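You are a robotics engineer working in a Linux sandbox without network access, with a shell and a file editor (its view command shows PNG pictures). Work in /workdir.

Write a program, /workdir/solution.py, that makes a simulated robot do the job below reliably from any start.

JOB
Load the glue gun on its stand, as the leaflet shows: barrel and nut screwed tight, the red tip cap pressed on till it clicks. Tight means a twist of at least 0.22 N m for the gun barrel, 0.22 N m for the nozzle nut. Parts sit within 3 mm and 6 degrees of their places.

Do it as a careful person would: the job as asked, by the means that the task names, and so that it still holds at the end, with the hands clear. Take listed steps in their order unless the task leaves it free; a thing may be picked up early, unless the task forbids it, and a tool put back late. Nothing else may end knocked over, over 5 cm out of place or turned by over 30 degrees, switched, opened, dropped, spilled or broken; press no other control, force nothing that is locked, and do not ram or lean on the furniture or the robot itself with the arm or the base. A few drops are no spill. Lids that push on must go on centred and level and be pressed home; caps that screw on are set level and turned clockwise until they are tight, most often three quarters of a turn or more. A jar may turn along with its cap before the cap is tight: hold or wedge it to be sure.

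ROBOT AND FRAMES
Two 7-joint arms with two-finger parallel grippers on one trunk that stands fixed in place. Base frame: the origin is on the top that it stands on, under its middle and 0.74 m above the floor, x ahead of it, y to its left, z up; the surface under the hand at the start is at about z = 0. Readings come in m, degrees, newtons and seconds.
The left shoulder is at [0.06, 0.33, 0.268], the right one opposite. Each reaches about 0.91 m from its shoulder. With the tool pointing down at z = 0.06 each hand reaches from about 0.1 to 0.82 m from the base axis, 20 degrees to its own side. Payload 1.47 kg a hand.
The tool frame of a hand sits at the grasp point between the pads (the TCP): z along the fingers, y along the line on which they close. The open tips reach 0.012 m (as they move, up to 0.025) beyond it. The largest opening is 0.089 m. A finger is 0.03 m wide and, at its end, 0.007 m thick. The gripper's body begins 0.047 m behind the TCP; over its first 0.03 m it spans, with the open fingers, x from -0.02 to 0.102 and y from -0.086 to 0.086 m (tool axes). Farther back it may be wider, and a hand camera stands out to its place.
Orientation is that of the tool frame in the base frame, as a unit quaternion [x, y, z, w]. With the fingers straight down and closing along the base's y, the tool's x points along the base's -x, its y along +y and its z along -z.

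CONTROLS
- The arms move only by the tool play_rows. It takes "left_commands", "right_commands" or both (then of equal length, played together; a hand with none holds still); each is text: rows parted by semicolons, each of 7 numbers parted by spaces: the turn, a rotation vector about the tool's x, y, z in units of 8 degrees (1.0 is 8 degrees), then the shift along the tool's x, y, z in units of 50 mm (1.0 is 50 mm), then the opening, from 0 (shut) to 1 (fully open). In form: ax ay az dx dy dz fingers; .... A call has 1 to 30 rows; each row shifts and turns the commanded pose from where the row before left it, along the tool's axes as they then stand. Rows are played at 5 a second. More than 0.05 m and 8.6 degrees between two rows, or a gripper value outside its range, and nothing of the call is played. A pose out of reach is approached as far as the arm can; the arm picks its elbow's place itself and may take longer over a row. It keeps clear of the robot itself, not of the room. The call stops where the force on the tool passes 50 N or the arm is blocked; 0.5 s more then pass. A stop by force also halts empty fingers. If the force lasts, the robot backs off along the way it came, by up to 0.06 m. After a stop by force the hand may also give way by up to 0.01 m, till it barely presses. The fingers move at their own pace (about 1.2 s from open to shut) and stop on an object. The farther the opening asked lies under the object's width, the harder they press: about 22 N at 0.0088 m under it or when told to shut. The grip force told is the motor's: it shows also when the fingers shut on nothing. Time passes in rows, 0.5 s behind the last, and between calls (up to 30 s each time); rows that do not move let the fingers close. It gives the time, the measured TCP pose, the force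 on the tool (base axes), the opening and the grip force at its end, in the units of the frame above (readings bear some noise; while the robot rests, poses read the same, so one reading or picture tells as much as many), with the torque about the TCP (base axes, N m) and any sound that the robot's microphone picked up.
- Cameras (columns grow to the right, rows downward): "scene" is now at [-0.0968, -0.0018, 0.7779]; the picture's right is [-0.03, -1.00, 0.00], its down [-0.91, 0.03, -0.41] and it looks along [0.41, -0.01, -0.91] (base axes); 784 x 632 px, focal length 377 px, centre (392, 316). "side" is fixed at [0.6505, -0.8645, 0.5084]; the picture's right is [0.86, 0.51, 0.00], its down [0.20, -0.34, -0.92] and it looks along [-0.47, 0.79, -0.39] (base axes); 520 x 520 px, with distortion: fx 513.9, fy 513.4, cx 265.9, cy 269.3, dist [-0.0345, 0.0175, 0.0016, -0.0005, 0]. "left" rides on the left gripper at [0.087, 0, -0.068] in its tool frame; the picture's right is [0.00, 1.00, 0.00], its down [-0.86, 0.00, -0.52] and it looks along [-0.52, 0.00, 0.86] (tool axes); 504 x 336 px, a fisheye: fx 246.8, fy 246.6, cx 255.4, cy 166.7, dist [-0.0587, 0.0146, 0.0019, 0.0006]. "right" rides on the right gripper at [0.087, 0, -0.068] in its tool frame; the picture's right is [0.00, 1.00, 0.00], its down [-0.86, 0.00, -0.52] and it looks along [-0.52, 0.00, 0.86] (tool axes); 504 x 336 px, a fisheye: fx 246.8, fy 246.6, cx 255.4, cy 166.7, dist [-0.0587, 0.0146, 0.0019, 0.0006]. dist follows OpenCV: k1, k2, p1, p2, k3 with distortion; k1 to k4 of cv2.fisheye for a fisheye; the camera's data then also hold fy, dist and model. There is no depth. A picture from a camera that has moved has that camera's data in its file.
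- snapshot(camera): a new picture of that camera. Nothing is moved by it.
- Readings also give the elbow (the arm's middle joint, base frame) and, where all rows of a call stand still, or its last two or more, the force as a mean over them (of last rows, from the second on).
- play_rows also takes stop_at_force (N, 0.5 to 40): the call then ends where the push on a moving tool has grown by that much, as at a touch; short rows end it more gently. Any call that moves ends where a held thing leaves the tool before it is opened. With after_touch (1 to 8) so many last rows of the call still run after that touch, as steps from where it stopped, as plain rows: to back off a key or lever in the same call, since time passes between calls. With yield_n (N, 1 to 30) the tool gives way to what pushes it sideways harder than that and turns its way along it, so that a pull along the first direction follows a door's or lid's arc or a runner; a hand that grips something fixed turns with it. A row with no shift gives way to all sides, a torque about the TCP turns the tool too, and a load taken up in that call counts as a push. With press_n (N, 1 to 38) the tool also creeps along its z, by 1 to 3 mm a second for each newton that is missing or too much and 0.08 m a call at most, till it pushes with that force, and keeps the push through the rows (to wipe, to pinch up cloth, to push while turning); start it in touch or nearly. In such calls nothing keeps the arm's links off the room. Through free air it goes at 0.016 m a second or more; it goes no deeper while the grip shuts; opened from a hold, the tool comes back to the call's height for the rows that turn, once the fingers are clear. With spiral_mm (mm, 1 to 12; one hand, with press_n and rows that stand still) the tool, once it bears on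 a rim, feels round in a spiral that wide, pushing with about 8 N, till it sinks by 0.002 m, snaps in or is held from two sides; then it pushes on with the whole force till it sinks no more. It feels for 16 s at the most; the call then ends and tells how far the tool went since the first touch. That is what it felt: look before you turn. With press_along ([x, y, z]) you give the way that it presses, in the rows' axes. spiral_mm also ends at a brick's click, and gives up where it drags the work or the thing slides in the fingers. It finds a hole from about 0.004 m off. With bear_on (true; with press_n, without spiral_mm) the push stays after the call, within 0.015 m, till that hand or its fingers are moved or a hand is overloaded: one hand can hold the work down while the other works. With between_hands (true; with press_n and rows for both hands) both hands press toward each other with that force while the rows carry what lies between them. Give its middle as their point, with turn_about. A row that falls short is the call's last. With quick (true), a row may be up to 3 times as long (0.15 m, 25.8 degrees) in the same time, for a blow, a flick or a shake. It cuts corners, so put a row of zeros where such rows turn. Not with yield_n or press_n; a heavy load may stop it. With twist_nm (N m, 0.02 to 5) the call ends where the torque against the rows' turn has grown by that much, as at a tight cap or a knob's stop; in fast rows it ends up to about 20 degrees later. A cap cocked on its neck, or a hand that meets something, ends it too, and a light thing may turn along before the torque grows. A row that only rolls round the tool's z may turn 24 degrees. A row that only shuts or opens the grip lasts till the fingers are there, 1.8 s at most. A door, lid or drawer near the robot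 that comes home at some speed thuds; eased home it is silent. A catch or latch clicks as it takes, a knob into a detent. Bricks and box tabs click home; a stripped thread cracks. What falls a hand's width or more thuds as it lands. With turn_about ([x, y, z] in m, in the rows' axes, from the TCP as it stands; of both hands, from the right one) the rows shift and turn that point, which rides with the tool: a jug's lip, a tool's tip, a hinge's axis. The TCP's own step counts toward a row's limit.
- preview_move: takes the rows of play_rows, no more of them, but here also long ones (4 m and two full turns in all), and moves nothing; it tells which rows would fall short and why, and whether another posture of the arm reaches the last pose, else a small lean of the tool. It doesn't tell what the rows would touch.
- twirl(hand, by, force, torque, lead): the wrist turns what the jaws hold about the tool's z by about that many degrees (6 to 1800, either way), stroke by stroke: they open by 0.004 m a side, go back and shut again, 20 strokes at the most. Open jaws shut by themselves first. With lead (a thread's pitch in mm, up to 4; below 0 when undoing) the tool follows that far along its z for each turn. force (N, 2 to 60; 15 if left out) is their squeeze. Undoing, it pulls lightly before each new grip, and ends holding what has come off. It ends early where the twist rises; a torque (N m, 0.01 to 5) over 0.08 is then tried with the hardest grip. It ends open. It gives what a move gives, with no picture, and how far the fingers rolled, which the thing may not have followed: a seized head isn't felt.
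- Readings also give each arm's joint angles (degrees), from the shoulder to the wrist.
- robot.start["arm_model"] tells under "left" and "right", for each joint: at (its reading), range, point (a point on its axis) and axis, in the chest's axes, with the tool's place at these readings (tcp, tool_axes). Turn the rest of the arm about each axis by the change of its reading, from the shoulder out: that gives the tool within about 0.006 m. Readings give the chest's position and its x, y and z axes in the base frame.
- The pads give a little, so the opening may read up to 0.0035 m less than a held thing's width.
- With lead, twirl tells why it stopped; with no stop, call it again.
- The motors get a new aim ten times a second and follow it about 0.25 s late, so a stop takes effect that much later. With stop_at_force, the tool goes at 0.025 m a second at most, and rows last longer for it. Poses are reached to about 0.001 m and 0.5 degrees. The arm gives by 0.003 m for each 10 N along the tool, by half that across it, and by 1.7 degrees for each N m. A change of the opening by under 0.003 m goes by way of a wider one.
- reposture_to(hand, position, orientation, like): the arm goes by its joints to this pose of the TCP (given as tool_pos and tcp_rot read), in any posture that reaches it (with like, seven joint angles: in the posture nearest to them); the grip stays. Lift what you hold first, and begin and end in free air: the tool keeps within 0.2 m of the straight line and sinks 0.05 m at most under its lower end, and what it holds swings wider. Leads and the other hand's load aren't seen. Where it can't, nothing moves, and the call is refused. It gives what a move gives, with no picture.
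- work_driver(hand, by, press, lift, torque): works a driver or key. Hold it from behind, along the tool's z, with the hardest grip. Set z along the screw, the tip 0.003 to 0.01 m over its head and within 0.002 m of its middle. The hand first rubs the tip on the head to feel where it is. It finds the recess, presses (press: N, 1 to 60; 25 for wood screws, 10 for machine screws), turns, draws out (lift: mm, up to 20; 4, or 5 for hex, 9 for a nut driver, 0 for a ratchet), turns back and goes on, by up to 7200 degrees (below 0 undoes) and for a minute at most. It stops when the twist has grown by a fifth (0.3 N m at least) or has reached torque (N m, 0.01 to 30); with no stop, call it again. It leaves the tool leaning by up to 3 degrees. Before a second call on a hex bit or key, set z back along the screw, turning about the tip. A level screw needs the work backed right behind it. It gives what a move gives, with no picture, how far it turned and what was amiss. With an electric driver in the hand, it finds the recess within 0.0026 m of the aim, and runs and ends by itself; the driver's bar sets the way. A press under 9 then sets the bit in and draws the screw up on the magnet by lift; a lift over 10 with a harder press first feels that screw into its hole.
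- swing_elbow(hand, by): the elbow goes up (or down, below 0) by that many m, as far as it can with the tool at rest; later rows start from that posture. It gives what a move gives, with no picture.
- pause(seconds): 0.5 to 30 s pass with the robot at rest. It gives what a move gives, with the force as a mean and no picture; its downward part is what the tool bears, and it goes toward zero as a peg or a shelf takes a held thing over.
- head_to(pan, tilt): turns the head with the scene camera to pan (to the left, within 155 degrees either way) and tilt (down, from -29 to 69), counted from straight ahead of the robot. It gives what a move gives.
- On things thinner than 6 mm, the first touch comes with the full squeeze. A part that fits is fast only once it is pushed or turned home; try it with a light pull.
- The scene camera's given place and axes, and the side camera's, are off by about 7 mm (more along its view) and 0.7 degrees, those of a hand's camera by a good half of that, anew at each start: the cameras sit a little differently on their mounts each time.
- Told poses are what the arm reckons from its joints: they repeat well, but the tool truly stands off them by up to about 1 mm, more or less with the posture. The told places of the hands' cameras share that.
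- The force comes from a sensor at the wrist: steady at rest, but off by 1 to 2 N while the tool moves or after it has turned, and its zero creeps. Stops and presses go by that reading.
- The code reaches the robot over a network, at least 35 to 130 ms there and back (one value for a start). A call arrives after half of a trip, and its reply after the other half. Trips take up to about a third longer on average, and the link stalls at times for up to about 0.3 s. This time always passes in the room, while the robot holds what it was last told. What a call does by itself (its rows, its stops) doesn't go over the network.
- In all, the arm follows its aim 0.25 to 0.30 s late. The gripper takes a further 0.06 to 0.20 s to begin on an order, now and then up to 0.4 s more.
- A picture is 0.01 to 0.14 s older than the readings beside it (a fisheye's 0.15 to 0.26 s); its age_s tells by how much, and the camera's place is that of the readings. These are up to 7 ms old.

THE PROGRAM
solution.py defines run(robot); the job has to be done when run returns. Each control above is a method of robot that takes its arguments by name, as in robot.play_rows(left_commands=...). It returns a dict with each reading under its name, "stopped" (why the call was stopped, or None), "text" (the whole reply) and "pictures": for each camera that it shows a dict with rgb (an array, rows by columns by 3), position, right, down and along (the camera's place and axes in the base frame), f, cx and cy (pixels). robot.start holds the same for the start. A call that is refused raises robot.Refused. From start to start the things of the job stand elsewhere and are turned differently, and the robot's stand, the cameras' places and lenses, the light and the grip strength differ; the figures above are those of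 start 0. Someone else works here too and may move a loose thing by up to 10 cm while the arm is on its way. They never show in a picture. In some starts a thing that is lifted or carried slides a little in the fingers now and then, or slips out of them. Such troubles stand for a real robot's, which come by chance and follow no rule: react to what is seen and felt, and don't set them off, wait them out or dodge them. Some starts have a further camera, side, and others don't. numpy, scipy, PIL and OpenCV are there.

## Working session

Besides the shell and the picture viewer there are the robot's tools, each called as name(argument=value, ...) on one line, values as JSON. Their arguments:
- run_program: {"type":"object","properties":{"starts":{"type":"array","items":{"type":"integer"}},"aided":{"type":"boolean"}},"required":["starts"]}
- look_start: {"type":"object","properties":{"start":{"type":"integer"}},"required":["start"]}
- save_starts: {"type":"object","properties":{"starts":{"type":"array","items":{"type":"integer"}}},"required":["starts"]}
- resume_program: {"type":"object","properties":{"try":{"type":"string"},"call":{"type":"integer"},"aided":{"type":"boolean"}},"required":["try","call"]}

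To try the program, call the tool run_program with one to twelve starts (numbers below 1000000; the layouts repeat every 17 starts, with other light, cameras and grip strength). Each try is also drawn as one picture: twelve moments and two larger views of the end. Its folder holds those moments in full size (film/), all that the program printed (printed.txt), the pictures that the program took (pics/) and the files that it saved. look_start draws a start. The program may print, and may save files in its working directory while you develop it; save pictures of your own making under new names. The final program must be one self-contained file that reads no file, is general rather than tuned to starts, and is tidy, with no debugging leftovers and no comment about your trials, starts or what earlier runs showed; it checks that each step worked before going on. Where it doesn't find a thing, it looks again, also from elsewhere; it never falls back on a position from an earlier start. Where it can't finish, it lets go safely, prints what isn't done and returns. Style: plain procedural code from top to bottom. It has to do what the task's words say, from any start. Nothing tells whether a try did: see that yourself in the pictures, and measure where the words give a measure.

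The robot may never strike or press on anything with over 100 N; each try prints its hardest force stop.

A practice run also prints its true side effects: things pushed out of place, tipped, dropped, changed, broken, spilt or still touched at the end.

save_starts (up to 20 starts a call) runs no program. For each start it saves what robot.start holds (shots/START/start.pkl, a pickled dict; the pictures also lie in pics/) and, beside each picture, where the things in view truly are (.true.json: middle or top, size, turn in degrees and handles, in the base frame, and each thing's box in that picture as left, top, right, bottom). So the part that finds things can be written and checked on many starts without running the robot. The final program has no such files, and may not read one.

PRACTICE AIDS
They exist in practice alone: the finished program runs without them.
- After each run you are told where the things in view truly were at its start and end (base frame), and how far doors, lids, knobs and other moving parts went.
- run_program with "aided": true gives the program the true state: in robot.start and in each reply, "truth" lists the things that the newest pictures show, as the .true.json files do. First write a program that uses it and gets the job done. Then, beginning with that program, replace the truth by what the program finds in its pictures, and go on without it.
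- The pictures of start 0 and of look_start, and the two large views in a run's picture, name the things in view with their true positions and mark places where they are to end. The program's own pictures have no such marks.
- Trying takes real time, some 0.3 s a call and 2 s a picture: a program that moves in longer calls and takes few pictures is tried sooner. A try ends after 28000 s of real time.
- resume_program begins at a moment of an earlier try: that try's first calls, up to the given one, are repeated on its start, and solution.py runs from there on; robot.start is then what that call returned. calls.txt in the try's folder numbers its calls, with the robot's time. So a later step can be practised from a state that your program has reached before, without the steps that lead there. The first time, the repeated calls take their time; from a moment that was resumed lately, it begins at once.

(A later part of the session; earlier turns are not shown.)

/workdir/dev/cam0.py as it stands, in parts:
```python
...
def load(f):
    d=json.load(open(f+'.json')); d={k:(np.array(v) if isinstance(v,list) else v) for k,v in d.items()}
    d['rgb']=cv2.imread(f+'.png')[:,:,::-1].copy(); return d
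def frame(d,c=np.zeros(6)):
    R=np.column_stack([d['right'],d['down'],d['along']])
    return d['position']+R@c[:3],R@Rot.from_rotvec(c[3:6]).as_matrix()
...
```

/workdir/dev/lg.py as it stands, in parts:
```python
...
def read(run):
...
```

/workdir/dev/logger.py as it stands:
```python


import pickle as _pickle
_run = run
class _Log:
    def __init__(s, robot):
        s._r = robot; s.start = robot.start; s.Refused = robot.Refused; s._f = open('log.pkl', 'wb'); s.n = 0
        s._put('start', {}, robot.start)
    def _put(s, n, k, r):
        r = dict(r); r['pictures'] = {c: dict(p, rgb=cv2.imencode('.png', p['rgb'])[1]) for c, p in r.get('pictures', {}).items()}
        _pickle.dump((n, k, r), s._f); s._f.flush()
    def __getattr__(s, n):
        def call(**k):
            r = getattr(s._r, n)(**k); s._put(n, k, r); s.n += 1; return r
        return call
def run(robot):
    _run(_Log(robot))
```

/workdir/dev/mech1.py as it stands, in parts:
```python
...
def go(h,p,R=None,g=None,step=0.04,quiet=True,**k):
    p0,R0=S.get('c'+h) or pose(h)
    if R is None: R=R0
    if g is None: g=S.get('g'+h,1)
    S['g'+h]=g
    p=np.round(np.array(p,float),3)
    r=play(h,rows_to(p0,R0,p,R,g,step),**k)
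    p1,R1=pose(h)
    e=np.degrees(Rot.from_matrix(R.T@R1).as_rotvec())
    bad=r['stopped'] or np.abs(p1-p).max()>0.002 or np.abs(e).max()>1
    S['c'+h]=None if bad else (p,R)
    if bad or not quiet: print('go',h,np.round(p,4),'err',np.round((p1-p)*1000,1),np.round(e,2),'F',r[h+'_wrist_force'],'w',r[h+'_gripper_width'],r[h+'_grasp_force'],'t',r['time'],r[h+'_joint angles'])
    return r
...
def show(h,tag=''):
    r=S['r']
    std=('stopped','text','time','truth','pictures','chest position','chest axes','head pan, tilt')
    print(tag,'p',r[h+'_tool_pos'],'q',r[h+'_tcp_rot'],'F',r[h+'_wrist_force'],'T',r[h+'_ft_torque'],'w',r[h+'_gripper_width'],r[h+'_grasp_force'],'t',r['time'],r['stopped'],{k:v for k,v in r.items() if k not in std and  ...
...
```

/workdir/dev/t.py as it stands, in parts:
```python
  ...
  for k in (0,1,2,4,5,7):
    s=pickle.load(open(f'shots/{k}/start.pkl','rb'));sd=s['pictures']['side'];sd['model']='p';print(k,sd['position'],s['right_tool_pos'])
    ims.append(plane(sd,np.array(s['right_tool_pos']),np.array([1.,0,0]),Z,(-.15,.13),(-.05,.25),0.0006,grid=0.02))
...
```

View /workdir/pics/a.png

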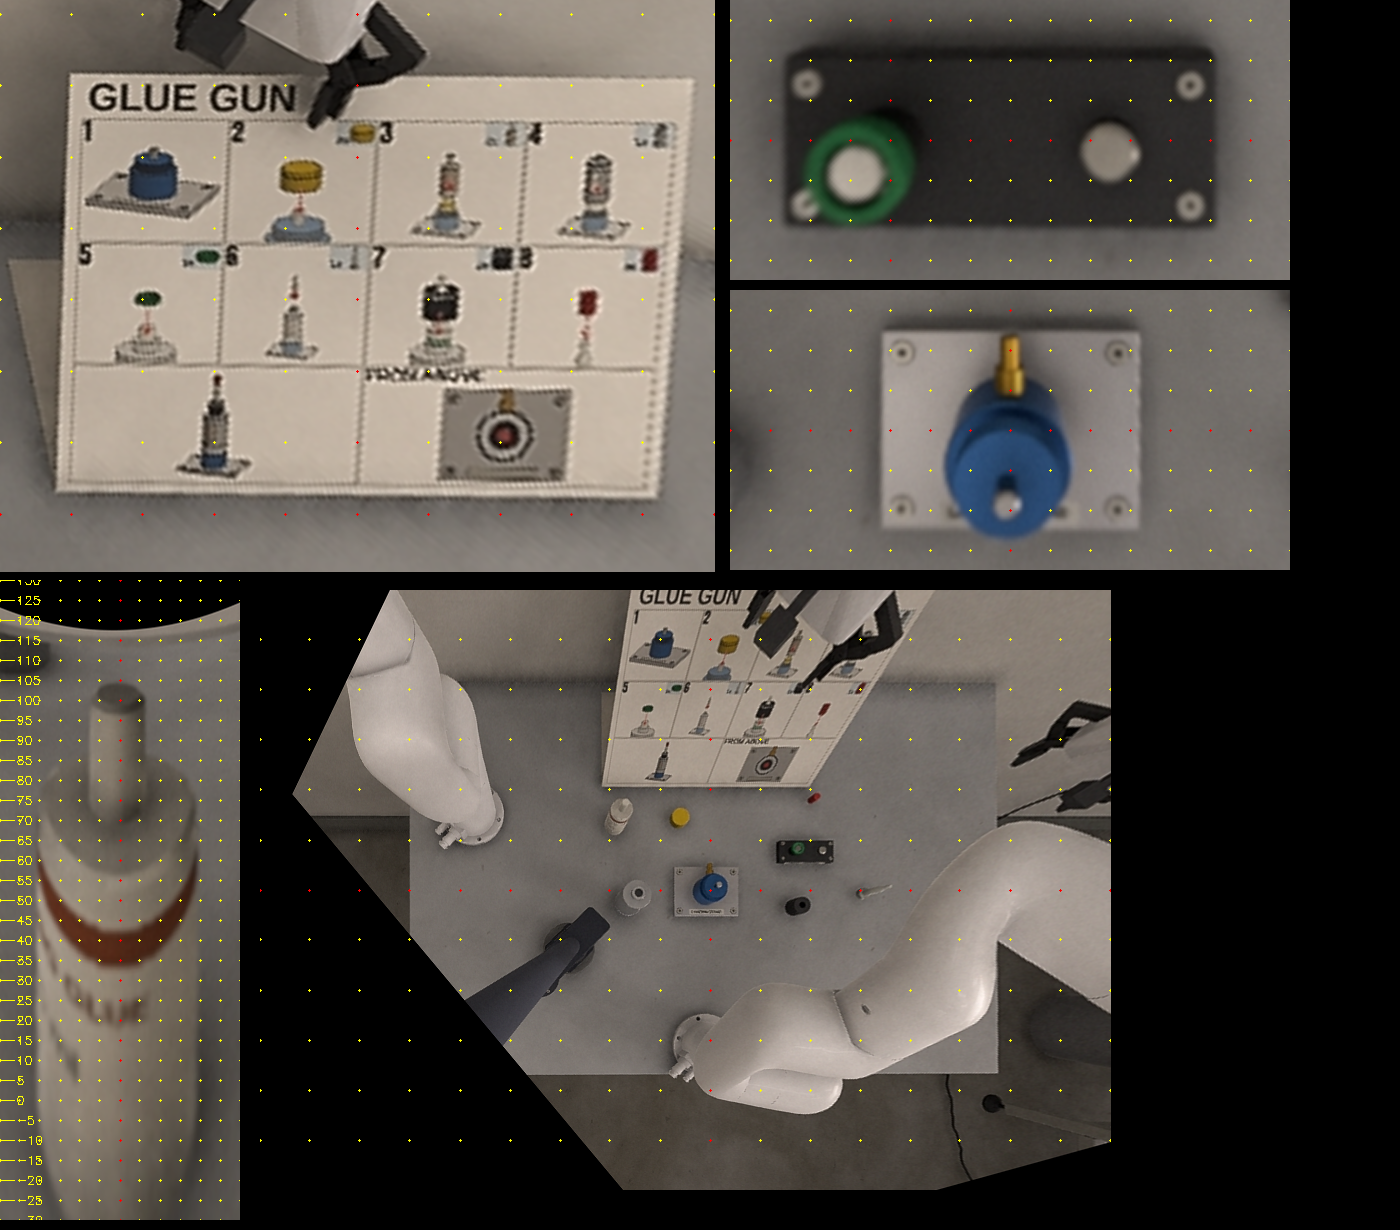

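View /workdir/pics/b.png

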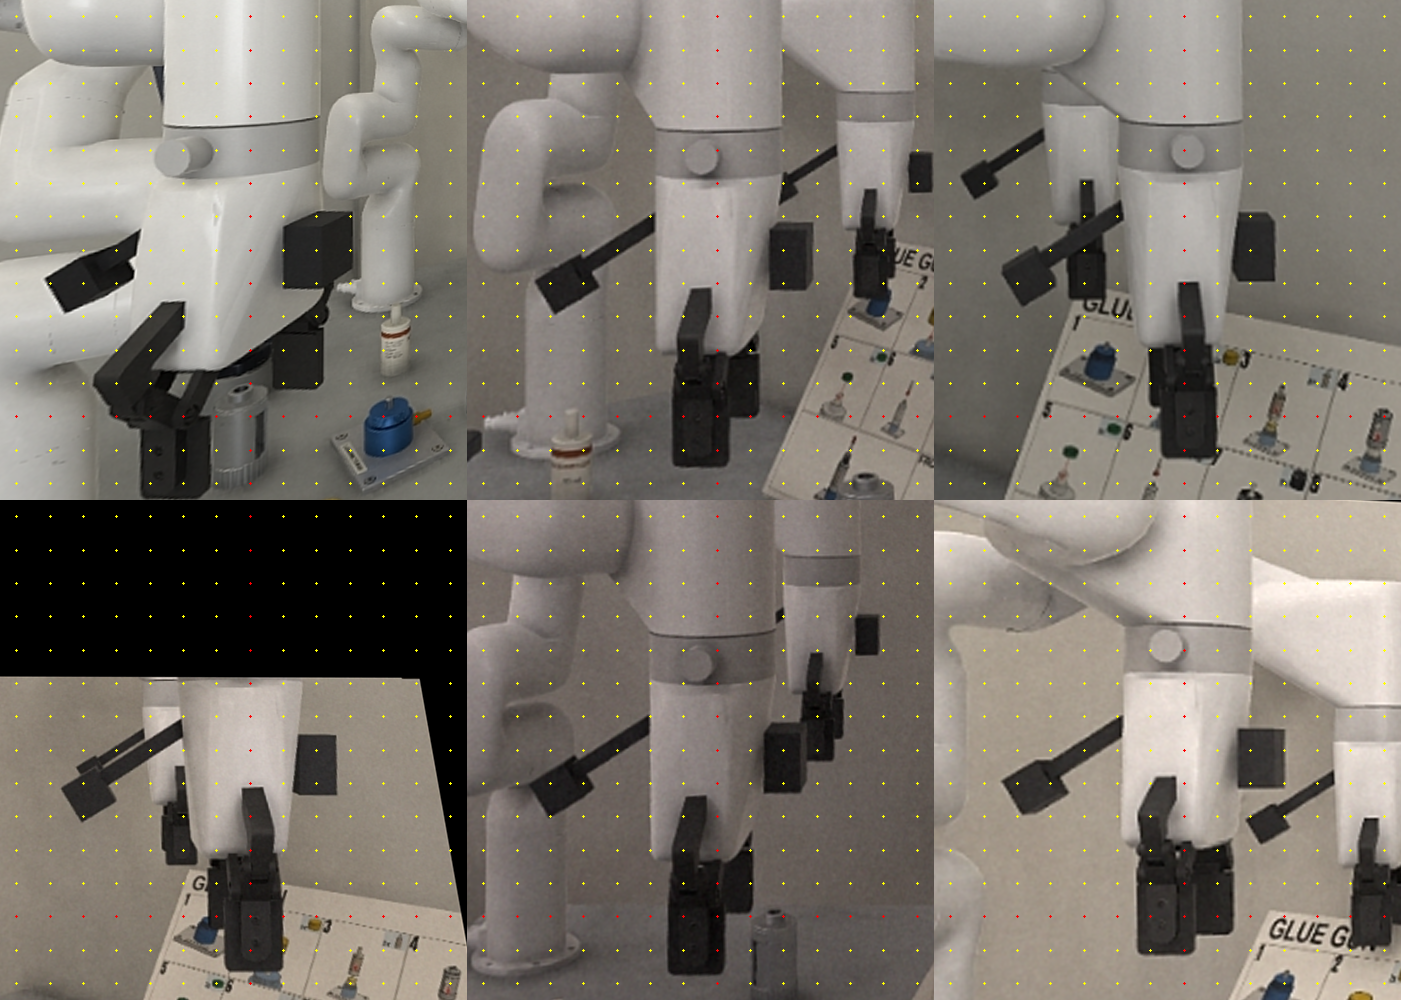

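```bash
cd /workdir; mkdir -p src; cat > src/a_head.py <<'E'
"""Loads the glue gun on its stand: disc, cartridge, barrel, seal, nozzle, nut, tip cap.

Every part is a body of revolution. It is found by matching its outline and colour in the
pictures, taken from above, looked at in the fingers, lowered onto the gun's axis by touch and
looked at again in its place. Lengths are in metres and angles in degrees, unless marked mm.
"""
import itertools

import cv2
import numpy as np
from scipy.optimize import least_squares
from scipy.spatial.transform import Rotation

X, Y, Z = np.eye(3)
MM = 0.001

# In mm. outline: (radius, height) from the foot up. rings: further circles that show as edges.
SHAPES = {
    'stand': dict(colour='blue', outline=[(28, 8), (28, 38), (22, 38), (22, 52)]),
    'disc': dict(colour='yellow', outline=[(17.2, 0), (17.2, 18)]),
    'cartridge': dict(colour='pale', outline=[(20, 0), (20, 76), (7, 76), (7, 102)],
                      rings=[(20, 55), (20, 62)]),
    'barrel': dict(colour='grey', rings=[(8, 100)],
                   outline=[(27, 0), (27, 20), (25, 20), (26, 90), (12, 90), (12, 100)]),
    'seal': dict(colour='green', outline=[(10.8, 0), (10.8, 6)], rings=[(7.4, 6)], bore=7.4),
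    'nozzle': dict(colour='pale',
                   outline=[(11, 0), (11, 9), (6.3, 9), (6.3, 46), (3.3, 55), (3.3, 68)]),
    'nut': dict(colour='black', outline=[(17, 0), (17, 29)], rings=[(7, 29)]),
    'cap': dict(colour='red', outline=[(7, 0), (7, 20)]),
}
SCREWS = np.array([[54, 39, 9], [54, -39, 9], [-54, -39, 9], [-54, 39, 9]]) * MM
RACK = np.array([53.5, 21, 12]) * MM      # half length, half width, height
RACK_PEG = 27.5 * MM                      # from the rack's middle to each of its pegs
BOARD_HALF, BOARD_LENGTH, BOARD_LEAN = 0.21, 0.297, 28
SHOULDER = {'left': np.array([0.06, 0.33, 0.268]), 'right': np.array([0.06, -0.33, 0.268])}
FULL_OPEN = 0.0887
CAMERA_PLACE = np.array([0.087, 0, -0.0675])
CAMERA_AXES = np.array([[0, -0.8559, -0.5172], [1, 0, 0], [0, -0.5172, 0.8559]])


# ---------------------------------------------------------------- geometry

def unit(v):
    return v / (np.linalg.norm(v, axis=-1, keepdims=True) + 1e-12)


def turn(axis, degrees):
    return Rotation.from_rotvec(np.asarray(axis) * np.radians(degrees)).as_matrix()


def heading(v):
    return np.degrees(np.arctan2(v[1], v[0]))


def wrap(degrees):
    return (degrees + 180) % 360 - 180


def at_height(p, z):
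    return np.array([p[0], p[1], z])


def grid(*ranges):
    return np.stack(np.meshgrid(*ranges, indexing='ij'), -1).reshape(-1, len(ranges))


def outline_of(name):
    return np.array(SHAPES[name]['outline']) * MM


def length_of(name):
    return outline_of(name)[-1, 1]


def radius_of(name):
    return outline_of(name)[:, 0].max()


def middle_of(body):
    return body['foot'] + body['axis'] * length_of(body['name']) / 2


def tip_reach(width):
    """How far the finger tips stand beyond the TCP; the fingers swing on 55 mm links."""
    return np.sqrt(0.055 ** 2 - (width / 2 - 0.0089) ** 2) - 0.030


def board_points(yaw, flat):
    """Points (across, up) of the leaflet, from the middle of its lower edge."""
    return np.asarray(flat) @ (turn(Z, yaw) @ turn(X, 90 - BOARD_LEAN))[:, :2].T

E
cat > src/b_vision.py <<'E'

# ---------------------------------------------------------------- pictures

def project(view, points):
    q = ((points - view['eye']) @ view['axes']).astype(np.float32)
    if view['dist'] is None:
        scale = 1 / np.maximum(q[..., 2], 0.02)
    else:
        off = np.hypot(q[..., 0], q[..., 1]) + 1e-9
        angle = np.arctan2(off, q[..., 2])
        scale = angle * np.polyval(view['dist'], angle * angle) / off
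    return q[..., :2] * scale[..., None] * view['focal'] + view['centre']


def sample(image, pixels):
    return cv2.remap(image, pixels.astype(np.float32), None, cv2.INTER_LINEAR)


def camera_of(picture):
    fisheye = picture.get('model') == 'fisheye'
    return dict(rgb=np.asarray(picture['rgb'], np.float32), eye=np.array(picture['position']),
                axes=np.column_stack([picture['right'], picture['down'], picture['along']]),
                focal=np.float32([picture['f'], picture.get('fy', picture['f'])]),
                centre=np.float32([picture['cx'], picture['cy']]),
                dist=np.float32([*picture['dist'][::-1], 1]) if fisheye else None)


def ramp(value, low, high):
    return np.clip((value - low) / (high - low), 0, 1)


def add_maps(view, free, table_points):
    """Adds edge directions and colour shares, both measured against the bare table."""
    view['free'] = free.astype(np.float32)
    pixels = project(view, table_points)[None]
    pixels = pixels[:, sample(view['free'], pixels)[0] > 0.9]
    if pixels.shape[1] < 10:
        pixels = np.argwhere(free)[None, ::97, ::-1]
    rgb = cv2.GaussianBlur(view['rgb'], (0, 0), 0.7)
    level = np.log(rgb / np.median(sample(rgb, pixels)[0], axis=0) * 0.9 + 0.1)
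    light = level.mean(axis=2)
    red, blue = level[..., 0] - level[..., 1], level[..., 2] - level[..., 1]
    tint = np.hypot(red, blue)
    view['light'] = light
    colours = dict(
        blue=ramp(blue - red, 0.4, 0.8) * ramp(blue, 0.1, 0.25),
        yellow=ramp(-blue, 0.35, 0.7) * ramp(-red, -0.6, -0.4) * ramp(red, -0.15, 0),
        red=ramp(red, 0.4, 0.7),
        green=ramp(-red, 0.12, 0.35) * ramp(-blue, 0.04, 0.2),
        black=ramp(-light, 0.4, 0.7) * ramp(-tint, -0.4, -0.25),
        pale=ramp(light - 2 * blue, 0.03, 0.2) * ramp(-tint, -0.35, -0.2),
        grey=ramp(-tint, -0.2, -0.1) * ramp(blue, -0.08, -0.03))
    view['colours'] = {name: share * view['free'] for name, share in colours.items()}
    du = cv2.Scharr(level, cv2.CV_32F, 1, 0) / 32
    dv = cv2.Scharr(level, cv2.CV_32F, 0, 1) / 32
    tensor = np.dstack([(du * du).sum(2), (du * dv).sum(2), (dv * dv).sum(2)])
    energy = tensor[..., 0] + tensor[..., 2]
    grain = 6 * np.median(sample(energy, pixels)) + 2e-4
    strongest = cv2.GaussianBlur(cv2.dilate(energy, np.ones((3, 3))), (0, 0), 0.8)
    view['edges'] = np.dstack([tensor * (free / (strongest + grain))[..., None], free]).astype(np.float32)
    return view


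def arm_joints(model, angles):
    """Places of an arm's joints and its TCP in the chest's axes."""
    points = np.array(model['point'] + [model['tcp']])
    axes = unit(np.array(model['axis']))
    for i, change in enumerate(np.subtract(angles, model['at'])):
        rotation = turn(axes[i], change)
        points[i:] = (points[i:] - points[i]) @ rotation.T + points[i]
        axes[i:] = axes[i:] @ rotation.T
    return points


def scene_view(picture, reading, arm_model):
    """The head camera's picture, with the robot's own body masked."""
    view = camera_of(picture)
    limbs = [([0, 0, 0], [0, 0, 0.03], 0.055), ([0.035, 0, 0.08], [-0.03, 0, 0.08], 0.028)]
    for hand in SHOULDER:
        joints = arm_joints(arm_model[hand], reading[hand + '_joint angles']) + reading['chest position']
        chain = [at_height(joints[0], 0.01), *joints]
        limbs += [(a, b, 0.06) for a, b in zip(chain, chain[1:])]
    free = np.ones(view['rgb'].shape[:2], np.uint8)
    ball = unit(grid([-1, 0, 1], [-1, 0, 1], [-1, 0, 1]))
    for a, b, radius in limbs:
        hull = cv2.convexHull(project(view, np.vstack([a + ball * radius, b + ball * radius])).astype(np.int32))
        cv2.fillConvexPoly(free, hull, 0)
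    return add_maps(view, free, grid(np.arange(0.08, 0.36, 0.01), np.arange(-0.22, 0.22, 0.01), [0]))


def hand_view(picture, reading, hand, mount, leaflet):
    """A hand camera's picture, with the fingers masked. mount corrects the camera's told place."""
    view = camera_of(picture)
    view['tool_axes'] = view['axes'] @ CAMERA_AXES.T
    view['tcp'] = np.array(reading[hand + '_tool_pos'])
    view.update(mounted(view, mount))
    width = reading[hand + '_gripper_width']
    tip, half = tip_reach(width), width / 2
    rows, columns = np.indices(view['rgb'].shape[:2])
    free = (np.hypot(columns - view['centre'][0], rows - view['centre'][1]) < 0.98 * view['focal'][0]).astype(np.uint8)
    blocks = [grid([-0.015, 0.015], [half, half + 0.008], [tip, tip - 0.06]),
              grid([-0.015, 0.015], [half, half + 0.015], [tip - 0.02, tip - 0.06]),
              grid([-0.015, 0.018], [half, half + 0.024], [tip - 0.04, tip - 0.07]),
              grid([-0.015, 0.018], [half, half + 0.06], [tip - 0.055, tip - 0.08])]
    for block, side in itertools.product(blocks, (1, -1)):
        corners = (block * [1, side, 1]) @ view['tool_axes'].T + view['tcp']
        cv2.fillConvexPoly(free, cv2.convexHull(project(view, corners).round().astype(np.int32)), 0)
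    free[int(0.915 * len(free)):] = 0
    free = cv2.erode(free, np.ones((3, 3)))
    span = np.linspace(-1, 1, 31) * (0.08 + 0.3 * view['tcp'][2])
    table = at_height(view['tcp'], 0) + grid(span, span, [0])
    return add_maps(view, free, table[~behind_leaflet(leaflet, table, view['eye'])])


def mounted(view, mount):
    return dict(view, eye=view['tcp'] + view['tool_axes'] @ (CAMERA_PLACE + mount[:3]),
                axes=view['tool_axes'] @ Rotation.from_rotvec(mount[3:]).as_matrix() @ CAMERA_AXES)


def behind_leaflet(leaflet, points, eye):
    """Which points the leaflet hides from the eye, or lie beyond its back."""
    axes = turn(Z, leaflet['yaw']) @ turn(X, 90 - BOARD_LEAN)
    local, origin = (points - leaflet['foot']) @ axes, (eye - leaflet['foot']) @ axes
    crossing = local + (origin - local) * (local[:, 2:] / (local[:, 2:] - origin[2] + 1e-9))
    hidden = (local[:, 2] < 0.004) & (np.abs(crossing[:, 0]) < BOARD_HALF + 0.005)
    depth = (points - leaflet['foot']) @ turn(Z, leaflet['yaw'])[:, 1]
    return hidden | (depth > 0.2) | ((depth > 0) & (np.abs(local[:, 0]) < BOARD_HALF))


# ---------------------------------------------------------------- matching shapes

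def hidden_by(body, points, eye):
    outline = outline_of(body['name'])
    steps = np.arange(0.0015, outline[-1, 1] + 0.03, 0.002)[:, None, None]
    path = points + steps * unit(eye - points) - body['foot']
    height = path @ body['axis']
    radius = np.sqrt(np.maximum((path * path).sum(-1) - height ** 2, 0))
    wall = np.interp(height, outline[:, 1], outline[:, 0], left=0, right=0) - 0.0004
    return ((radius < wall) & (radius > SHAPES[body['name']].get('bore', -1) * MM + 0.0004)).any(axis=0)


def body_pattern(body, eye, others=()):
    """What a body shows to an eye: edge points with tangents, points on it and points round it."""
    shape, outline = SHAPES[body['name']], outline_of(body['name'])
    foot, axis = body['foot'], body['axis']
    above = (eye - foot) @ axis
    toward = eye - foot - above * axis
    distance, toward = np.linalg.norm(toward), unit(toward)
    side = np.cross(axis, toward)
    spacing = max(radius_of(body['name']), length_of(body['name']) / 3) / 7
    points, tangents = [], []
    for radius, height in [*outline, *np.array(shape.get('rings', [])) * MM]:
        angle = np.linspace(0, 2 * np.pi, 2 * int(np.pi * radius / spacing) + 2, endpoint=False)[:, None]
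        points.append(foot + height * axis + radius * (np.cos(angle) * toward + np.sin(angle) * side))
        tangents.append(np.cos(angle) * side - np.sin(angle) * toward)
    for (r0, h0), (r1, h1) in zip(outline, outline[1:]):
        cosine = (r0 + (r1 - r0) * (above - h0) / (h1 - h0)) / (distance + 1e-9) if h1 > h0 else 1
        for sign in (1, -1) if abs(cosine) < 1 else ():
            out = cosine * toward + sign * np.sqrt(1 - cosine ** 2) * side
            a, b = foot + h0 * axis + r0 * out, foot + h1 * axis + r1 * out
            points.append(np.linspace(a, b, int((h1 - h0) / spacing) + 3)[1:-1])
            tangents.append(np.tile(unit(b - a), (len(points[-1]), 1)))
    points, tangents = np.vstack(points), np.vstack(tangents)

    height, angle = grid(np.linspace(outline[0, 1], outline[-1, 1], 8)[1:-1], np.arange(8) * np.pi / 4).T
    radius = np.interp(height, outline[:, 1], outline[:, 0])
    radius = (radius + shape['bore'] * MM) / 2 if 'bore' in shape else 0.65 * radius
    inside = foot + np.outer(height, axis) + np.outer(radius * np.cos(angle), toward) + np.outer(radius * np.sin(angle), side)

    sight = unit(middle_of(body) - eye)
    angle = np.linspace(0, 2 * np.pi, 25)[:, None]
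    outward = np.cos(angle) * side + np.sin(angle) * np.cross(sight, side)
    hull = points[(unit(points - eye) @ outward.T).argmax(axis=0)] + 0.005 * outward
    run = np.r_[0, np.cumsum(np.linalg.norm(np.diff(hull, axis=0), axis=1))]
    around = np.column_stack([np.interp(np.linspace(0, run[-1], 32), run, hull[:, k]) for k in range(3)])

    seen = ~hidden_by(body, points, eye)
    for other in others:
        seen &= ~hidden_by(other, points, eye)
    return dict(points=points[seen], tangents=tangents[seen], inside=inside, around=around, colour=shape['colour'])


def line_pattern(lines, spacing, inside, around, colour):
    points = [np.linspace(a, b, int(np.linalg.norm(b - a) / spacing) + 3)[1:-1] for a, b in lines]
    tangents = [np.tile(unit(p[-1] - p[0]), (len(p), 1)) for p in points]
    return dict(points=np.vstack(points), tangents=np.vstack(tangents), inside=inside, around=around, colour=colour)


def match_terms(view, pattern, shifts):
    """How well a pattern's edges and its colour fit the picture at each of the shifts."""
    points = pattern['points']
    tu, tv = unit(project(view, points + pattern['tangents'] * MM) - project(view, points)).T
    weights = np.column_stack([tv * tv - tu * tu, -4 * tu * tv, tu * tu - tv * tv])
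    found = sample(view['edges'], project(view, points + shifts[:, None]))
    edges = (found[..., :3] * weights).sum(axis=(1, 2)) / np.maximum(found[..., 3].sum(axis=1), 0.6 * len(points))
    share = view['colours'][pattern['colour']]
    pixels = project(view, pattern['inside'] + shifts[:, None])
    inside = sample(share, pixels).mean(axis=1) / np.maximum(sample(view['free'], pixels).mean(axis=1), 0.6)
    around = sample(share, project(view, pattern['around'] + shifts[:, None])).mean(axis=1)
    return edges, inside, around


def match(view, pattern, shifts):
    edges, inside, around = match_terms(view, pattern, shifts)
    if pattern['colour'] == 'grey':
        return 1.6 * edges * ramp(inside, 0.2, 0.7)
    if pattern['colour'] == 'pale':
        return 1.3 * edges * ramp(inside, -0.3, 0.5) + 0.2 * (inside - around)
    return edges * ramp(inside, 0, 0.6) + 0.4 * (inside - around)


def fit(views, pattern_at, foot, directions, reach, step, finest=0.0002):
    """Slides a pattern along the directions, on ever finer grids. Gives its place and score."""
    while True:
        span = np.arange(-round(reach / step), round(reach / step) + 1) * step
        shifts = grid(*[span] * len(directions)) @ np.array(directions)
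        scores = np.mean([match(view, pattern_at(foot, view['eye']), shifts) for view in views], axis=0)
        foot = foot + shifts[scores.argmax()]
        if step <= finest:
            return foot, scores.max()
        reach, step = step, step / 3


def fit_body(views, body, directions, reach, others=(), finest=0.0002):
    pixel = min(np.linalg.norm(middle_of(body) - view['eye']) / view['focal'][0] for view in views)
    foot, score = fit(views, lambda foot, eye: body_pattern(dict(body, foot=foot), eye, others),
                      body['foot'], directions, reach, min(reach / 2, max(1.3 * pixel, reach / 12)), finest)
    return dict(body, foot=foot, score=score)


def leaflet_pattern(foot, yaw):
    w, h = BOARD_HALF, BOARD_LENGTH
    lines = [[(-w, 0), (w, 0)], [(-w, h), (w, h)], [(-w, 0), (-w, h)], [(w, 0), (w, h)]]
    lines += [[(-w, up), (w, up)] for up in (0.090, 0.176, 0.263)]
    lines += [[(across, low), (across, 0.263)] for across, low in ((-0.1015, 0.09), (0, 0.01), (0.1015, 0.09))]
    inside = board_points(yaw, grid(np.linspace(-0.19, 0.19, 8), np.linspace(0.02, 0.28, 6)))
    around = np.vstack([grid(np.linspace(-w, w, 12), [-0.02], [0]) @ turn(Z, yaw).T,
                        board_points(yaw, grid([-w - 0.025, w + 0.025], np.linspace(0.02, 0.28, 6))),
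                        board_points(yaw, grid(np.linspace(-w, w, 6), [h + 0.025]))])
    return line_pattern(foot + board_points(yaw, lines), 0.015, foot + inside, foot + around, 'print')


def find_leaflet(view):
    """The leaflet is the pale, printed board. Gives the middle of its lower edge and its turn."""
    ink = cv2.morphologyEx(view['light'], cv2.MORPH_BLACKHAT, np.ones((7, 7))) > 0.09
    paper = cv2.morphologyEx(view['colours']['pale'], cv2.MORPH_CLOSE, np.ones((9, 9)))
    printed = cv2.morphologyEx((ink * paper).astype(np.float32), cv2.MORPH_CLOSE, np.ones((31, 31)))
    view['colours']['print'] = printed * view['free']
    places = grid(np.arange(0.1, 0.85, 0.015), np.arange(-0.7, 0.7, 0.015), [0])
    guesses = []
    for yaw in range(-175, 0, 5):
        pattern = leaflet_pattern(np.zeros(3), yaw)
        inside, around = (sample(view['colours']['print'], project(view, pattern[key] + places[:, None])).mean(axis=1)
                          for key in ('inside', 'around'))
        guesses.append(((inside - around).max(), yaw, places[(inside - around).argmax()]))
    fits = []
    for _, rough, foot in sorted(guesses, key=lambda guess: -guess[0])[:5]:
        for yaw in rough + np.arange(-2, 3):
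            place, score = fit([view], lambda foot, eye: leaflet_pattern(foot, yaw), foot, [X, Y], 0.045, 0.003, 0.001)
            fits.append(dict(foot=place, yaw=yaw, score=score))
    return best_of(fits)


def best_of(candidates):
    return max(candidates, key=lambda candidate: candidate['score'], default=None)


def likely_spots(view, name, leaflet):
    """Places on the table where the picture shows something that could be this part."""
    spots = grid(np.arange(-0.05, 0.8, 0.004), np.arange(-0.75, 0.75, 0.004), [0])
    spots = spots.reshape(-1, len(np.arange(-0.75, 0.75, 0.004)), 3)
    height = 0.02 if name == 'seal' else 0.6 * length_of(name)
    pixels = project(view, spots + height * Z)
    busy = sample(cv2.blur(view['edges'][..., 0] + view['edges'][..., 2], (5, 5)), pixels)
    share = sample(view['colours'][SHAPES[name]['colour']], pixels)
    if SHAPES[name]['colour'] in ('grey', 'pale', 'black'):
        share = share * ramp(busy, 0.2, 0.4)
    share = cv2.GaussianBlur(share, (0, 0), 0.5 * radius_of(name) / 0.004)
    peaks = (share == cv2.dilate(share, np.ones((9, 9)))) & (share > 0.08)
    spots = spots[peaks][np.argsort(-share[peaks])]
    steep = np.linalg.norm(spots - view['eye'], axis=1) < 1.9 * view['eye'][2]
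    return spots[steep & ~behind_leaflet(leaflet, spots, view['eye'])]
E
cat > dev/t1.py <<'E'
import sys,pickle,json,glob,os,time
exec(open('src/a_head.py').read()+open('src/b_vision.py').read())
np.set_printoptions(precision=1,suppress=True,linewidth=200)
NM={'disc':'pusher disc','cartridge':'short glue cartridge','barrel':'gun barrel','seal':'neck seal','nozzle':'bead nozzle','nut':'nozzle nut','cap':'tip cap'}
def truth(s):
    T={}
    for f in glob.glob(f'shots/{s}/pics/*.true.json'):
        for t in json.load(open(f))['things']: T[t['name']]=t
    return T
if __name__=='__main__':
  for s in [int(a) for a in sys.argv[1:]] or sorted(int(x.split('/')[1]) for x in glob.glob('shots/*/start.pkl')):
    d=pickle.load(open(f'shots/{s}/start.pkl','rb'));T=truth(s);t0=time.time()
    v=scene_view(d['pictures']['scene'],d,d['arm_model'])
    L=find_leaflet(v);t=T['leaflet']
    o=f"{s} L {L['score']:.2f} {1000*(turn(Z,t['yaw']).T@(L['foot']-t['centre']))[:2]} {L['yaw']-t['yaw']} {time.time()-t0:.0f}s|"
    for n in SHAPES:
        sp=likely_spots(v,n,L)[:30]
        c=[fit_body([v],dict(name=n,foot=p+Z*(0.018 if n=='seal' else 0),axis=Z),[X,Y],0.012+0.6*radius_of(n),finest=0.001) for p in sp]
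        c=[b for b in c if not behind_leaflet(L,b['foot'][None],v['eye'])[0]]
        tc=np.array(T[NM[n]]['centre']) if n!='stand' else best_of(c)['foot']
        ok=[b['score'] for b in c if np.linalg.norm((b['foot']-tc)[:2])<0.03];bad=[b['score'] for b in c if np.linalg.norm((b['foot']-tc)[:2])>=0.03]
        a,b=max(ok,default=0),max(bad,default=0)
        o+=f" {n[:3]} {len(sp)} {a*100:.0f}/{b*100:.0f}{'!' if b>a-0.05 else ''}"
    print(o,f'{time.time()-t0:.0f}s',flush=True)
E
python3 dev/t1.py
```

```text
0 L 0.60 [ 24.2 -75. ] -1.0 2s| sta 1 95/0 dis 2 102/8 car 30 85/49 bar 30 50/48! sea 1 30/0 noz 30 42/37! nut 15 101/60 cap 1 78/0 3s
1 L 0.51 [ -6.9 -86.6] -6.0 2s| sta 1 88/0 dis 2 95/5 car 28 79/47 bar 30 39/39! sea 1 66/0 noz 30 0/60! nut 18 96/76 cap 0 0/0! 3s
2 L 0.60 [ -9.8 -78.9] 1.0 1s| sta 1 86/0 dis 1 94/0 car 21 53/44 bar 30 22/36! sea 1 59/0 noz 30 53/57! nut 15 88/69 cap 1 57/0 2s
3 L 0.39 [ -22.6 -117.4] -8.0 2s| sta 1 82/0 dis 2 98/8 car 23 77/42 bar 30 48/38 sea 1 79/0 noz 30 33/35! nut 18 90/62 cap 0 0/0! 3s
4 L 0.57 [ -2.7 -86.3] 0.0 1s| sta 1 92/0 dis 2 112/7 car 30 66/34 bar 30 42/30 sea 1 68/0 noz 30 51/37 nut 14 100/68 cap 1 77/0 2s
5 L 0.72 [  2.1 -97. ] -1.0 2s| sta 1 88/0 dis 1 119/0 car 30 78/51 bar 30 36/47! sea 1 75/0 noz 30 45/46! nut 17 98/61 cap 0 0/0! 3s
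6 L 0.32 [126.2 -44.2] 35.0 2s| sta 1 85/0 dis 1 106/0 car 30 59/39 bar 30 0/39! sea 1 67/0 noz 30 55/54! nut 23 95/71 cap 1 77/0 3s
7 L 0.68 [  4.9 -71.2] -1.0 2s| sta 1 89/0 dis 2 112/8 car 25 56/49 bar 30 27/38! sea 1 84/0 noz 30 46/49! nut 18 98/59 cap 1 88/0 3s
8 L 0.37 [ -24.7 -107. ] -6.0 2s| sta 1 86/0 dis 1 98/0 car 27 51/26 bar 30 0/39! sea 1 72/0 noz 30 60/45 nut 25 91/76 cap 1 53/0 3s
9 L 0.62 [  8.2 -73.3] 0.0 2s| sta 1 95/0 dis 2 97/10 car 23 82/34 bar 30 40/41! sea 1 83/0 noz 30 23/49! nut 22 102/58 cap 1 85/0 3sTraceback (most recent call last):
  File "/workdir/dev/t1.py", line 20, in <module>
    tc=np.array(T[NM[n]]['centre']) if n!='stand' else best_of(c)['foot']
                                                       ~~~~~~~~~~^^^^^^^^
TypeError: 'NoneType' object is not subscriptable
```

```bash
cd /workdir; cat > src/c_motion.py <<'E'


# ---------------------------------------------------------------- moving

def command(job, control, **arguments):
    reply = job['now'] = getattr(job['robot'], control)(**arguments)
    job['heard'] += ' ' + str(reply.get('heard', ''))
    return reply


def tool_axes(yaw, pitch=0):
    """Fingers down, the hand's camera looking along yaw; pitch leans the fingers that way."""
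    return turn(Z, yaw) @ turn(Y, 180 - pitch)


def yaw_and_pitch(axes):
    yaw = heading(axes[:, 1]) - 90
    ahead = turn(Z, yaw)[:, 0]
    return yaw, np.degrees(np.arctan2(axes[:, 2] @ ahead, -axes[2, 2]))


def easy_yaw(hand, place):
    """The yaw that leaves the wrist in the middle of its range."""
    return heading(SHOULDER[hand] - place)


def measured_pose(job):
    now, hand = job['now'], job['hand']
    return np.array(now[hand + '_tool_pos']), Rotation.from_quat(now[hand + '_tcp_rot']).as_matrix()


def rows_through(job, poses, longest=0.045, widest=8.4):
    (place, axes), rows = job['aim'], []
    for next_place, next_axes in poses:
        rotation = Rotation.from_matrix(axes.T @ next_axes).as_rotvec(degrees=True)
        count = int(max(np.linalg.norm(next_place - place) / longest, np.linalg.norm(rotation) / widest)) + 1
        for i in range(count):
            current = axes @ Rotation.from_rotvec(rotation * i / count, degrees=True).as_matrix()
            shift = current.T @ (next_place - place) / count
            rows.append(' '.join('%.6f' % v for v in [*rotation / count / 8, *shift / 0.05, job['opening']]))
        place, axes = next_place, next_axes
    return rows


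def move(job, poses, **options):
    """Takes the working hand through the poses. Gives whether it ran them to their end."""
    rows = rows_through(job, poses)
    for first in range(0, len(rows), 30):
        commands = {job['hand'] + '_commands': '; '.join(rows[first:first + 30])}
        if command(job, 'play_rows', **commands, **options)['stopped']:
            break
    place, axes = measured_pose(job)
    off = Rotation.from_matrix(axes.T @ poses[-1][1]).magnitude()
    arrived = not job['now']['stopped'] and np.linalg.norm(place - poses[-1][0]) < 0.003 and off < 0.03
    job['aim'] = poses[-1] if arrived and 'press_n' not in options else (place, axes)
    return arrived


def set_opening(job, width):
    job['opening'] = min(width / FULL_OPEN, 1)
    move(job, [job['aim']])
    return job['now'][job['hand'] + '_gripper_width']


def hand_points(width):
    """Points on the hand's surface in its tool frame."""
    half, tip = width / 2, tip_reach(width)
    across = np.linspace(-0.015, 0.015, 5)
    finger = np.vstack([grid(across, [half, half + 0.008], [tip, tip - 0.01]),
                        grid(across, [half, half + 0.016], [tip - 0.02, tip - 0.04]),
                        grid([-0.018, 0, 0.018], [half + 0.025, half + 0.043], [tip - 0.05, -0.06, -0.09])])
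    ring = unit(grid([-1, 0, 1], [-1, 0, 1], [0]))
    wrist = [ring * radius - back * Z for radius, back in ((0.03, 0.047), (0.045, 0.1), (0.055, 0.16), (0.06, 0.22), (0.06, 0.29))]
    return np.vstack([finger, finger * [1, -1, 1], *wrist,
                      grid([0.075, 0.09, 0.108], [-0.022, 0, 0.022], [-0.058, -0.1]),
                      grid([0.055], [0], [-0.09]), grid([-0.057], [-0.028, 0, 0.028], [-0.075, -0.12])])


def body_points(body):
    ring = unit(grid([-1, 0, 1], [-1, 0, 1], [-1, 0, 1]))
    ring = unit(ring - np.outer(ring @ body['axis'], body['axis']))
    return np.vstack([body['foot'] + height * body['axis'] + radius * ring for radius, height in outline_of(body['name'])])


def obstacle_posts(job, skip=None):
    """Everything but the leaflet as upright cylinders: x, y, radius, top."""
    posts = [(0, 0, 0.058, 0.11), (-0.025, 0, 0.035, 1), (*job['stand'][:2], 0.08, 0.009), (*job['stand'][:2], 0.056, 0.032)]
    posts += [(*shoulder[:2], 0.068, 0.36) for shoulder in SHOULDER.values()]
    posts += [(*job['stand'][:2], 0.028, 0.064)]
    for body in [*job['loose'].values(), *fitted_bodies(job)]:
        if body['name'] != skip:
            upright = abs(body['axis'][2]) > 0.7
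            for along in np.linspace(0, length_of(body['name']), 2 if upright else 5):
                x, y, z = body['foot'] + along * body['axis']
                posts.append((x, y, radius_of(body['name']), z if upright else z + radius_of(body['name'])))
    if job['rack']:
        along = turn(Z, job['rack']['yaw'])[:2, 0]
        posts += [(*job['rack']['foot'][:2] + along * RACK_PEG * side, 0.0095, 0.029) for side in (1, -1)]
        if skip != 'seal':
            posts += [(*job['rack']['foot'][:2] + along * offset, 0.026, RACK[2]) for offset in (-0.036, -0.012, 0.012, 0.036)]
    return np.array(posts)


def fitted_bodies(job):
    axis = job['gun'].get(job['hand'], job['stand'])
    return [dict(name=name, foot=at_height(axis, STEPS[name]['seat'] * MM), axis=Z) for name in job['fitted']]


def clearance(job, points, posts):
    """The least distance of the points from the posts, the leaflet and the wall behind it."""
    beside = np.linalg.norm(points[:, None, :2] - posts[:, :2], axis=2) - posts[:, 2]
    from_posts = np.maximum(beside, points[:, None, 2] - posts[:, 3])
    across, depth, up = ((points - job['leaflet']['foot']) @ turn(Z, job['leaflet']['yaw'])).T
    lean = np.radians(BOARD_LEAN)
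    from_board = np.max([up * np.sin(lean) - depth * np.cos(lean), np.abs(across) - BOARD_HALF,
                         up - BOARD_LENGTH * np.cos(lean)], axis=0)
    return min(from_posts.min(), from_board.min() - 0.004, 0.2 - depth.max())


def route(job, place, axes):
    """Poses that lead up, across and down to a pose, above all that stands between."""
    hand, (start, start_axes) = job['hand'], job['aim']
    shoulder = at_height(SHOULDER[hand], 0)
    ends = np.array([at_height(start, 0), at_height(place, 0)]) - shoulder
    (yaw0, pitch0), (yaw1, pitch1) = yaw_and_pitch(start_axes), yaw_and_pitch(axes)
    wrist = job['now'][hand + '_joint angles'][6] * (1 if hand == 'left' else -1)
    roll0 = wrist + wrap(yaw0 - easy_yaw(hand, start) - wrist)
    roll1 = wrap(yaw1 - easy_yaw(hand, place))
    nearest = min(0.25, *np.linalg.norm(ends, axis=1))
    level = []
    for offset, (roll, pitch) in zip(np.linspace(*ends, 13), np.linspace((roll0, pitch0), (roll1, pitch1), 13)):
        point = shoulder + unit(offset) * max(np.linalg.norm(offset), nearest)
        level.append((point, tool_axes(easy_yaw(hand, point) + roll, pitch)))
    points = hand_points(max(job['opening'] * FULL_OPEN, job['now'][hand + '_gripper_width']))
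    if job['held']:
        points = np.vstack([points, body_points(job['held'])])
    swept = np.vstack([points @ frame.T + point for point, frame in level])
    held = job['held']['name'] if job['held'] else None
    tallest = max([length_of(name) for name in STEPS if name not in job['fitted'] and name != held], default=0.03)
    height, posts = max(start[2], place[2], tallest + 0.02 - swept[:, 2].min()), obstacle_posts(job, held)
    while height < 0.38 and clearance(job, swept + height * Z, posts) < 0.022:
        height += 0.01
    return [(point + height * Z, frame) for point, frame in level] + [(place, axes)]


def reachable(job, poses):
    rows = '; '.join(rows_through(job, poses, longest=1, widest=170))
    return 'would fall short' not in job['robot'].preview_move(**{job['hand'] + '_commands': rows})['text']


def travel(job, place, axes):
    """Goes to a pose and comes to rest there."""
    place = np.round(place, 3)
    return move(job, route(job, place, axes) + [(place, axes)])


def reposture(job, place, roll):
    """Takes the arm by its joints to a pose with the fingers down and the elbow up."""
    hand = job['hand']
    sign = 1 if hand == 'right' else -1
    axes = tool_axes(easy_yaw(hand, place) + roll)
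    like = [sign * heading(place - SHOULDER[hand]), -20, 0, 120, 0, 80, -sign * roll]
    command(job, 'reposture_to', hand=hand, position=[float(v) for v in place], like=[float(v) for v in like],
            orientation=[float(v) for v in Rotation.from_matrix(axes).as_quat()])
    job['aim'] = measured_pose(job)


def park(job):
    """Folds the working arm above its own shoulder, out of the way and out of the head's view."""
    place, axes = job['aim']
    if place[2] < 0.34:
        move(job, [(at_height(place, 0.35), axes)])
    reposture(job, at_height(SHOULDER[job['hand']], 0.55) + 0.18 * X, -90 if job['hand'] == 'left' else 90)
    job['hand'] = None


def select_hand(job, hand):
    job['hand'] = hand
    job['aim'] = measured_pose(job)
    job['opening'] = min(job['now'][hand + '_gripper_width'] / FULL_OPEN, 1)


def work_with(job, hand):
    """Brings this hand over the stand; only one arm is out at a time."""
    if job['hand'] != hand:
        if job['hand']:
            park(job)
        select_hand(job, hand)
        offset = at_height(job['stand'] - SHOULDER[hand], 0)
        reposture(job, at_height(SHOULDER[hand], 0.36) + unit(offset) * np.clip(np.linalg.norm(offset), 0.28, 0.45), 0)


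def look(job):
    hand = job['hand']
    picture = job['robot'].snapshot(camera=hand)['pictures'][hand]
    return hand_view(picture, job['now'], hand, job['mount'].get(hand, np.zeros(6)), job['leaflet'])


def look_from_head(job):
    picture = job['robot'].snapshot(camera='scene')['pictures']['scene']
    return scene_view(picture, job['now'], job['robot'].start['arm_model'])
E
python3 - <<'E'
s=open('/workdir/src/a_head.py').read()
s=s.replace("SCREWS =","""# In mm, in the leaflet's order. width: of the part where it is held. tips: height of the finger
# tips on it. over: top of what it goes over. rest: where its foot stops when it is lowered.
# seat: where its foot ends.
STEPS = {
    'disc': dict(width=34, tips=3, over=64, rest=52, seat=52),
    'cartridge': dict(width=39.5, tips=48, over=70, rest=52, seat=52),
    'barrel': dict(width=51.5, tips=60, over=154, rest=47.5, seat=41),
    'seal': dict(width=21, tips=0.5, over=154, rest=141, seat=141),
    'nozzle': dict(width=12.2, tips=22, over=154, rest=147, seat=147),
    'nut': dict(width=34, tips=4, over=215, rest=140, seat=132),
    'cap': dict(width=13.6, tips=5, over=215, rest=203, seat=203),
}
SCREWS =""")
open('/workdir/src/a_head.py','w').write(s)
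E
cat > dev/collect.py <<'E'

NM={'disc':'pusher disc','cartridge':'short glue cartridge','barrel':'gun barrel','seal':'neck seal','nozzle':'bead nozzle','nut':'nozzle nut','cap':'tip cap'}
def run(robot):
    job=dict(robot=robot,now=robot.start,heard='',mount={},gun={},loose={},fitted=[],rack=None,held=None,hand=None)
    for hand in SHOULDER:
        select_hand(job,hand); park(job); print(hand,job['now'][hand+'_joint angles'],job['now'][hand+'_elbow'],job['now']['stopped'])
    T={t['name']:t for t in robot.start['truth']}
    t=T['leaflet']; job['leaflet']=dict(yaw=t['yaw'],foot=at_height(t['centre'],0)-0.093*turn(Z,t['yaw'])[:,1])
    v=look_from_head(job)
    job['stand']=best_of([fit_body([v],dict(name='stand',foot=p,axis=Z),[X,Y],0.03) for p in likely_spots(v,'stand',job['leaflet'])])['foot']
    for n in NM: job['loose'][n]=dict(name=n,foot=at_height(T[NM[n]]['centre'],T[NM[n]]['foot_top_z'][0]),axis=Z)
    dist=lambda h,p:np.linalg.norm((SHOULDER[h]-p)[:2])
    print('stand',job['stand'])
    for hand in sorted(SHOULDER,key=lambda h:-dist(h,job['stand'])):
        work_with(job,hand)
        for roll,z in ((-60,0.25),(-90,0.14),(0,0.14),(90,0.14),(120,0.25)):
            ok=travel(job,at_height(job['stand'],z),tool_axes(easy_yaw(hand,job['stand'])+roll)); look(job)
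            print('cal',hand,roll,ok,job['now'][hand+'_joint angles'],job['now']['stopped'],job['now']['time'])
    for n,b in job['loose'].items():
        w=STEPS[n]['width']*MM; p=b['foot']+Z*(STEPS[n]['tips']*MM+tip_reach(w)); posts=obstacle_posts(job,n); C=[]
        for h in SHOULDER:
            for roll in range(-150,151,10):
                R=tool_axes(easy_yaw(h,p)+roll); c=clearance(job,hand_points(w+0.016)@R.T+p,posts); d=dist(h,p)
                C.append((-min(c,0.025)*400+(roll/100)**4+100*max(0.22-d,0,d-0.62)+(h!=job['hand'])*2,h,roll,c,d))
        C.sort()
        done=False
        for h in dict.fromkeys(c[1] for c in C):
            work_with(job,h); job['opening']=1
            for cost,_,roll,c,d in [c for c in C if c[1]==h][:12:2]:
                R=tool_axes(easy_yaw(h,p)+roll)
                poses=route(job,p,R); pr=job['robot'].preview_move(**{h+'_commands':'; '.join(rows_through(job,poses,1,170))})['text']
                print(n,h,roll,'clear %.3f d %.3f'%(c,d),pr[:200])
                if 'would fall short' in pr: continue
                ok=travel(job,at_height(p,0.2),R); look(job)
                q=np.round(at_height(p,b['foot'][2]+length_of(n)+0.035),3); job['opening']=(w+0.016)/FULL_OPEN
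                ok2=move(job,[(q,R)]*4); look(job)
                print('   ',ok,ok2,job['now'][h+'_joint angles'],job['now']['stopped'],job['now']['time'],np.round((measured_pose(job)[0]-q)*1000,1))
                done=True;break
            if done: break
E
cat src/a_head.py src/b_vision.py src/c_motion.py dev/collect.py dev/logger.py > solution.py
```

```text
(no output)
```

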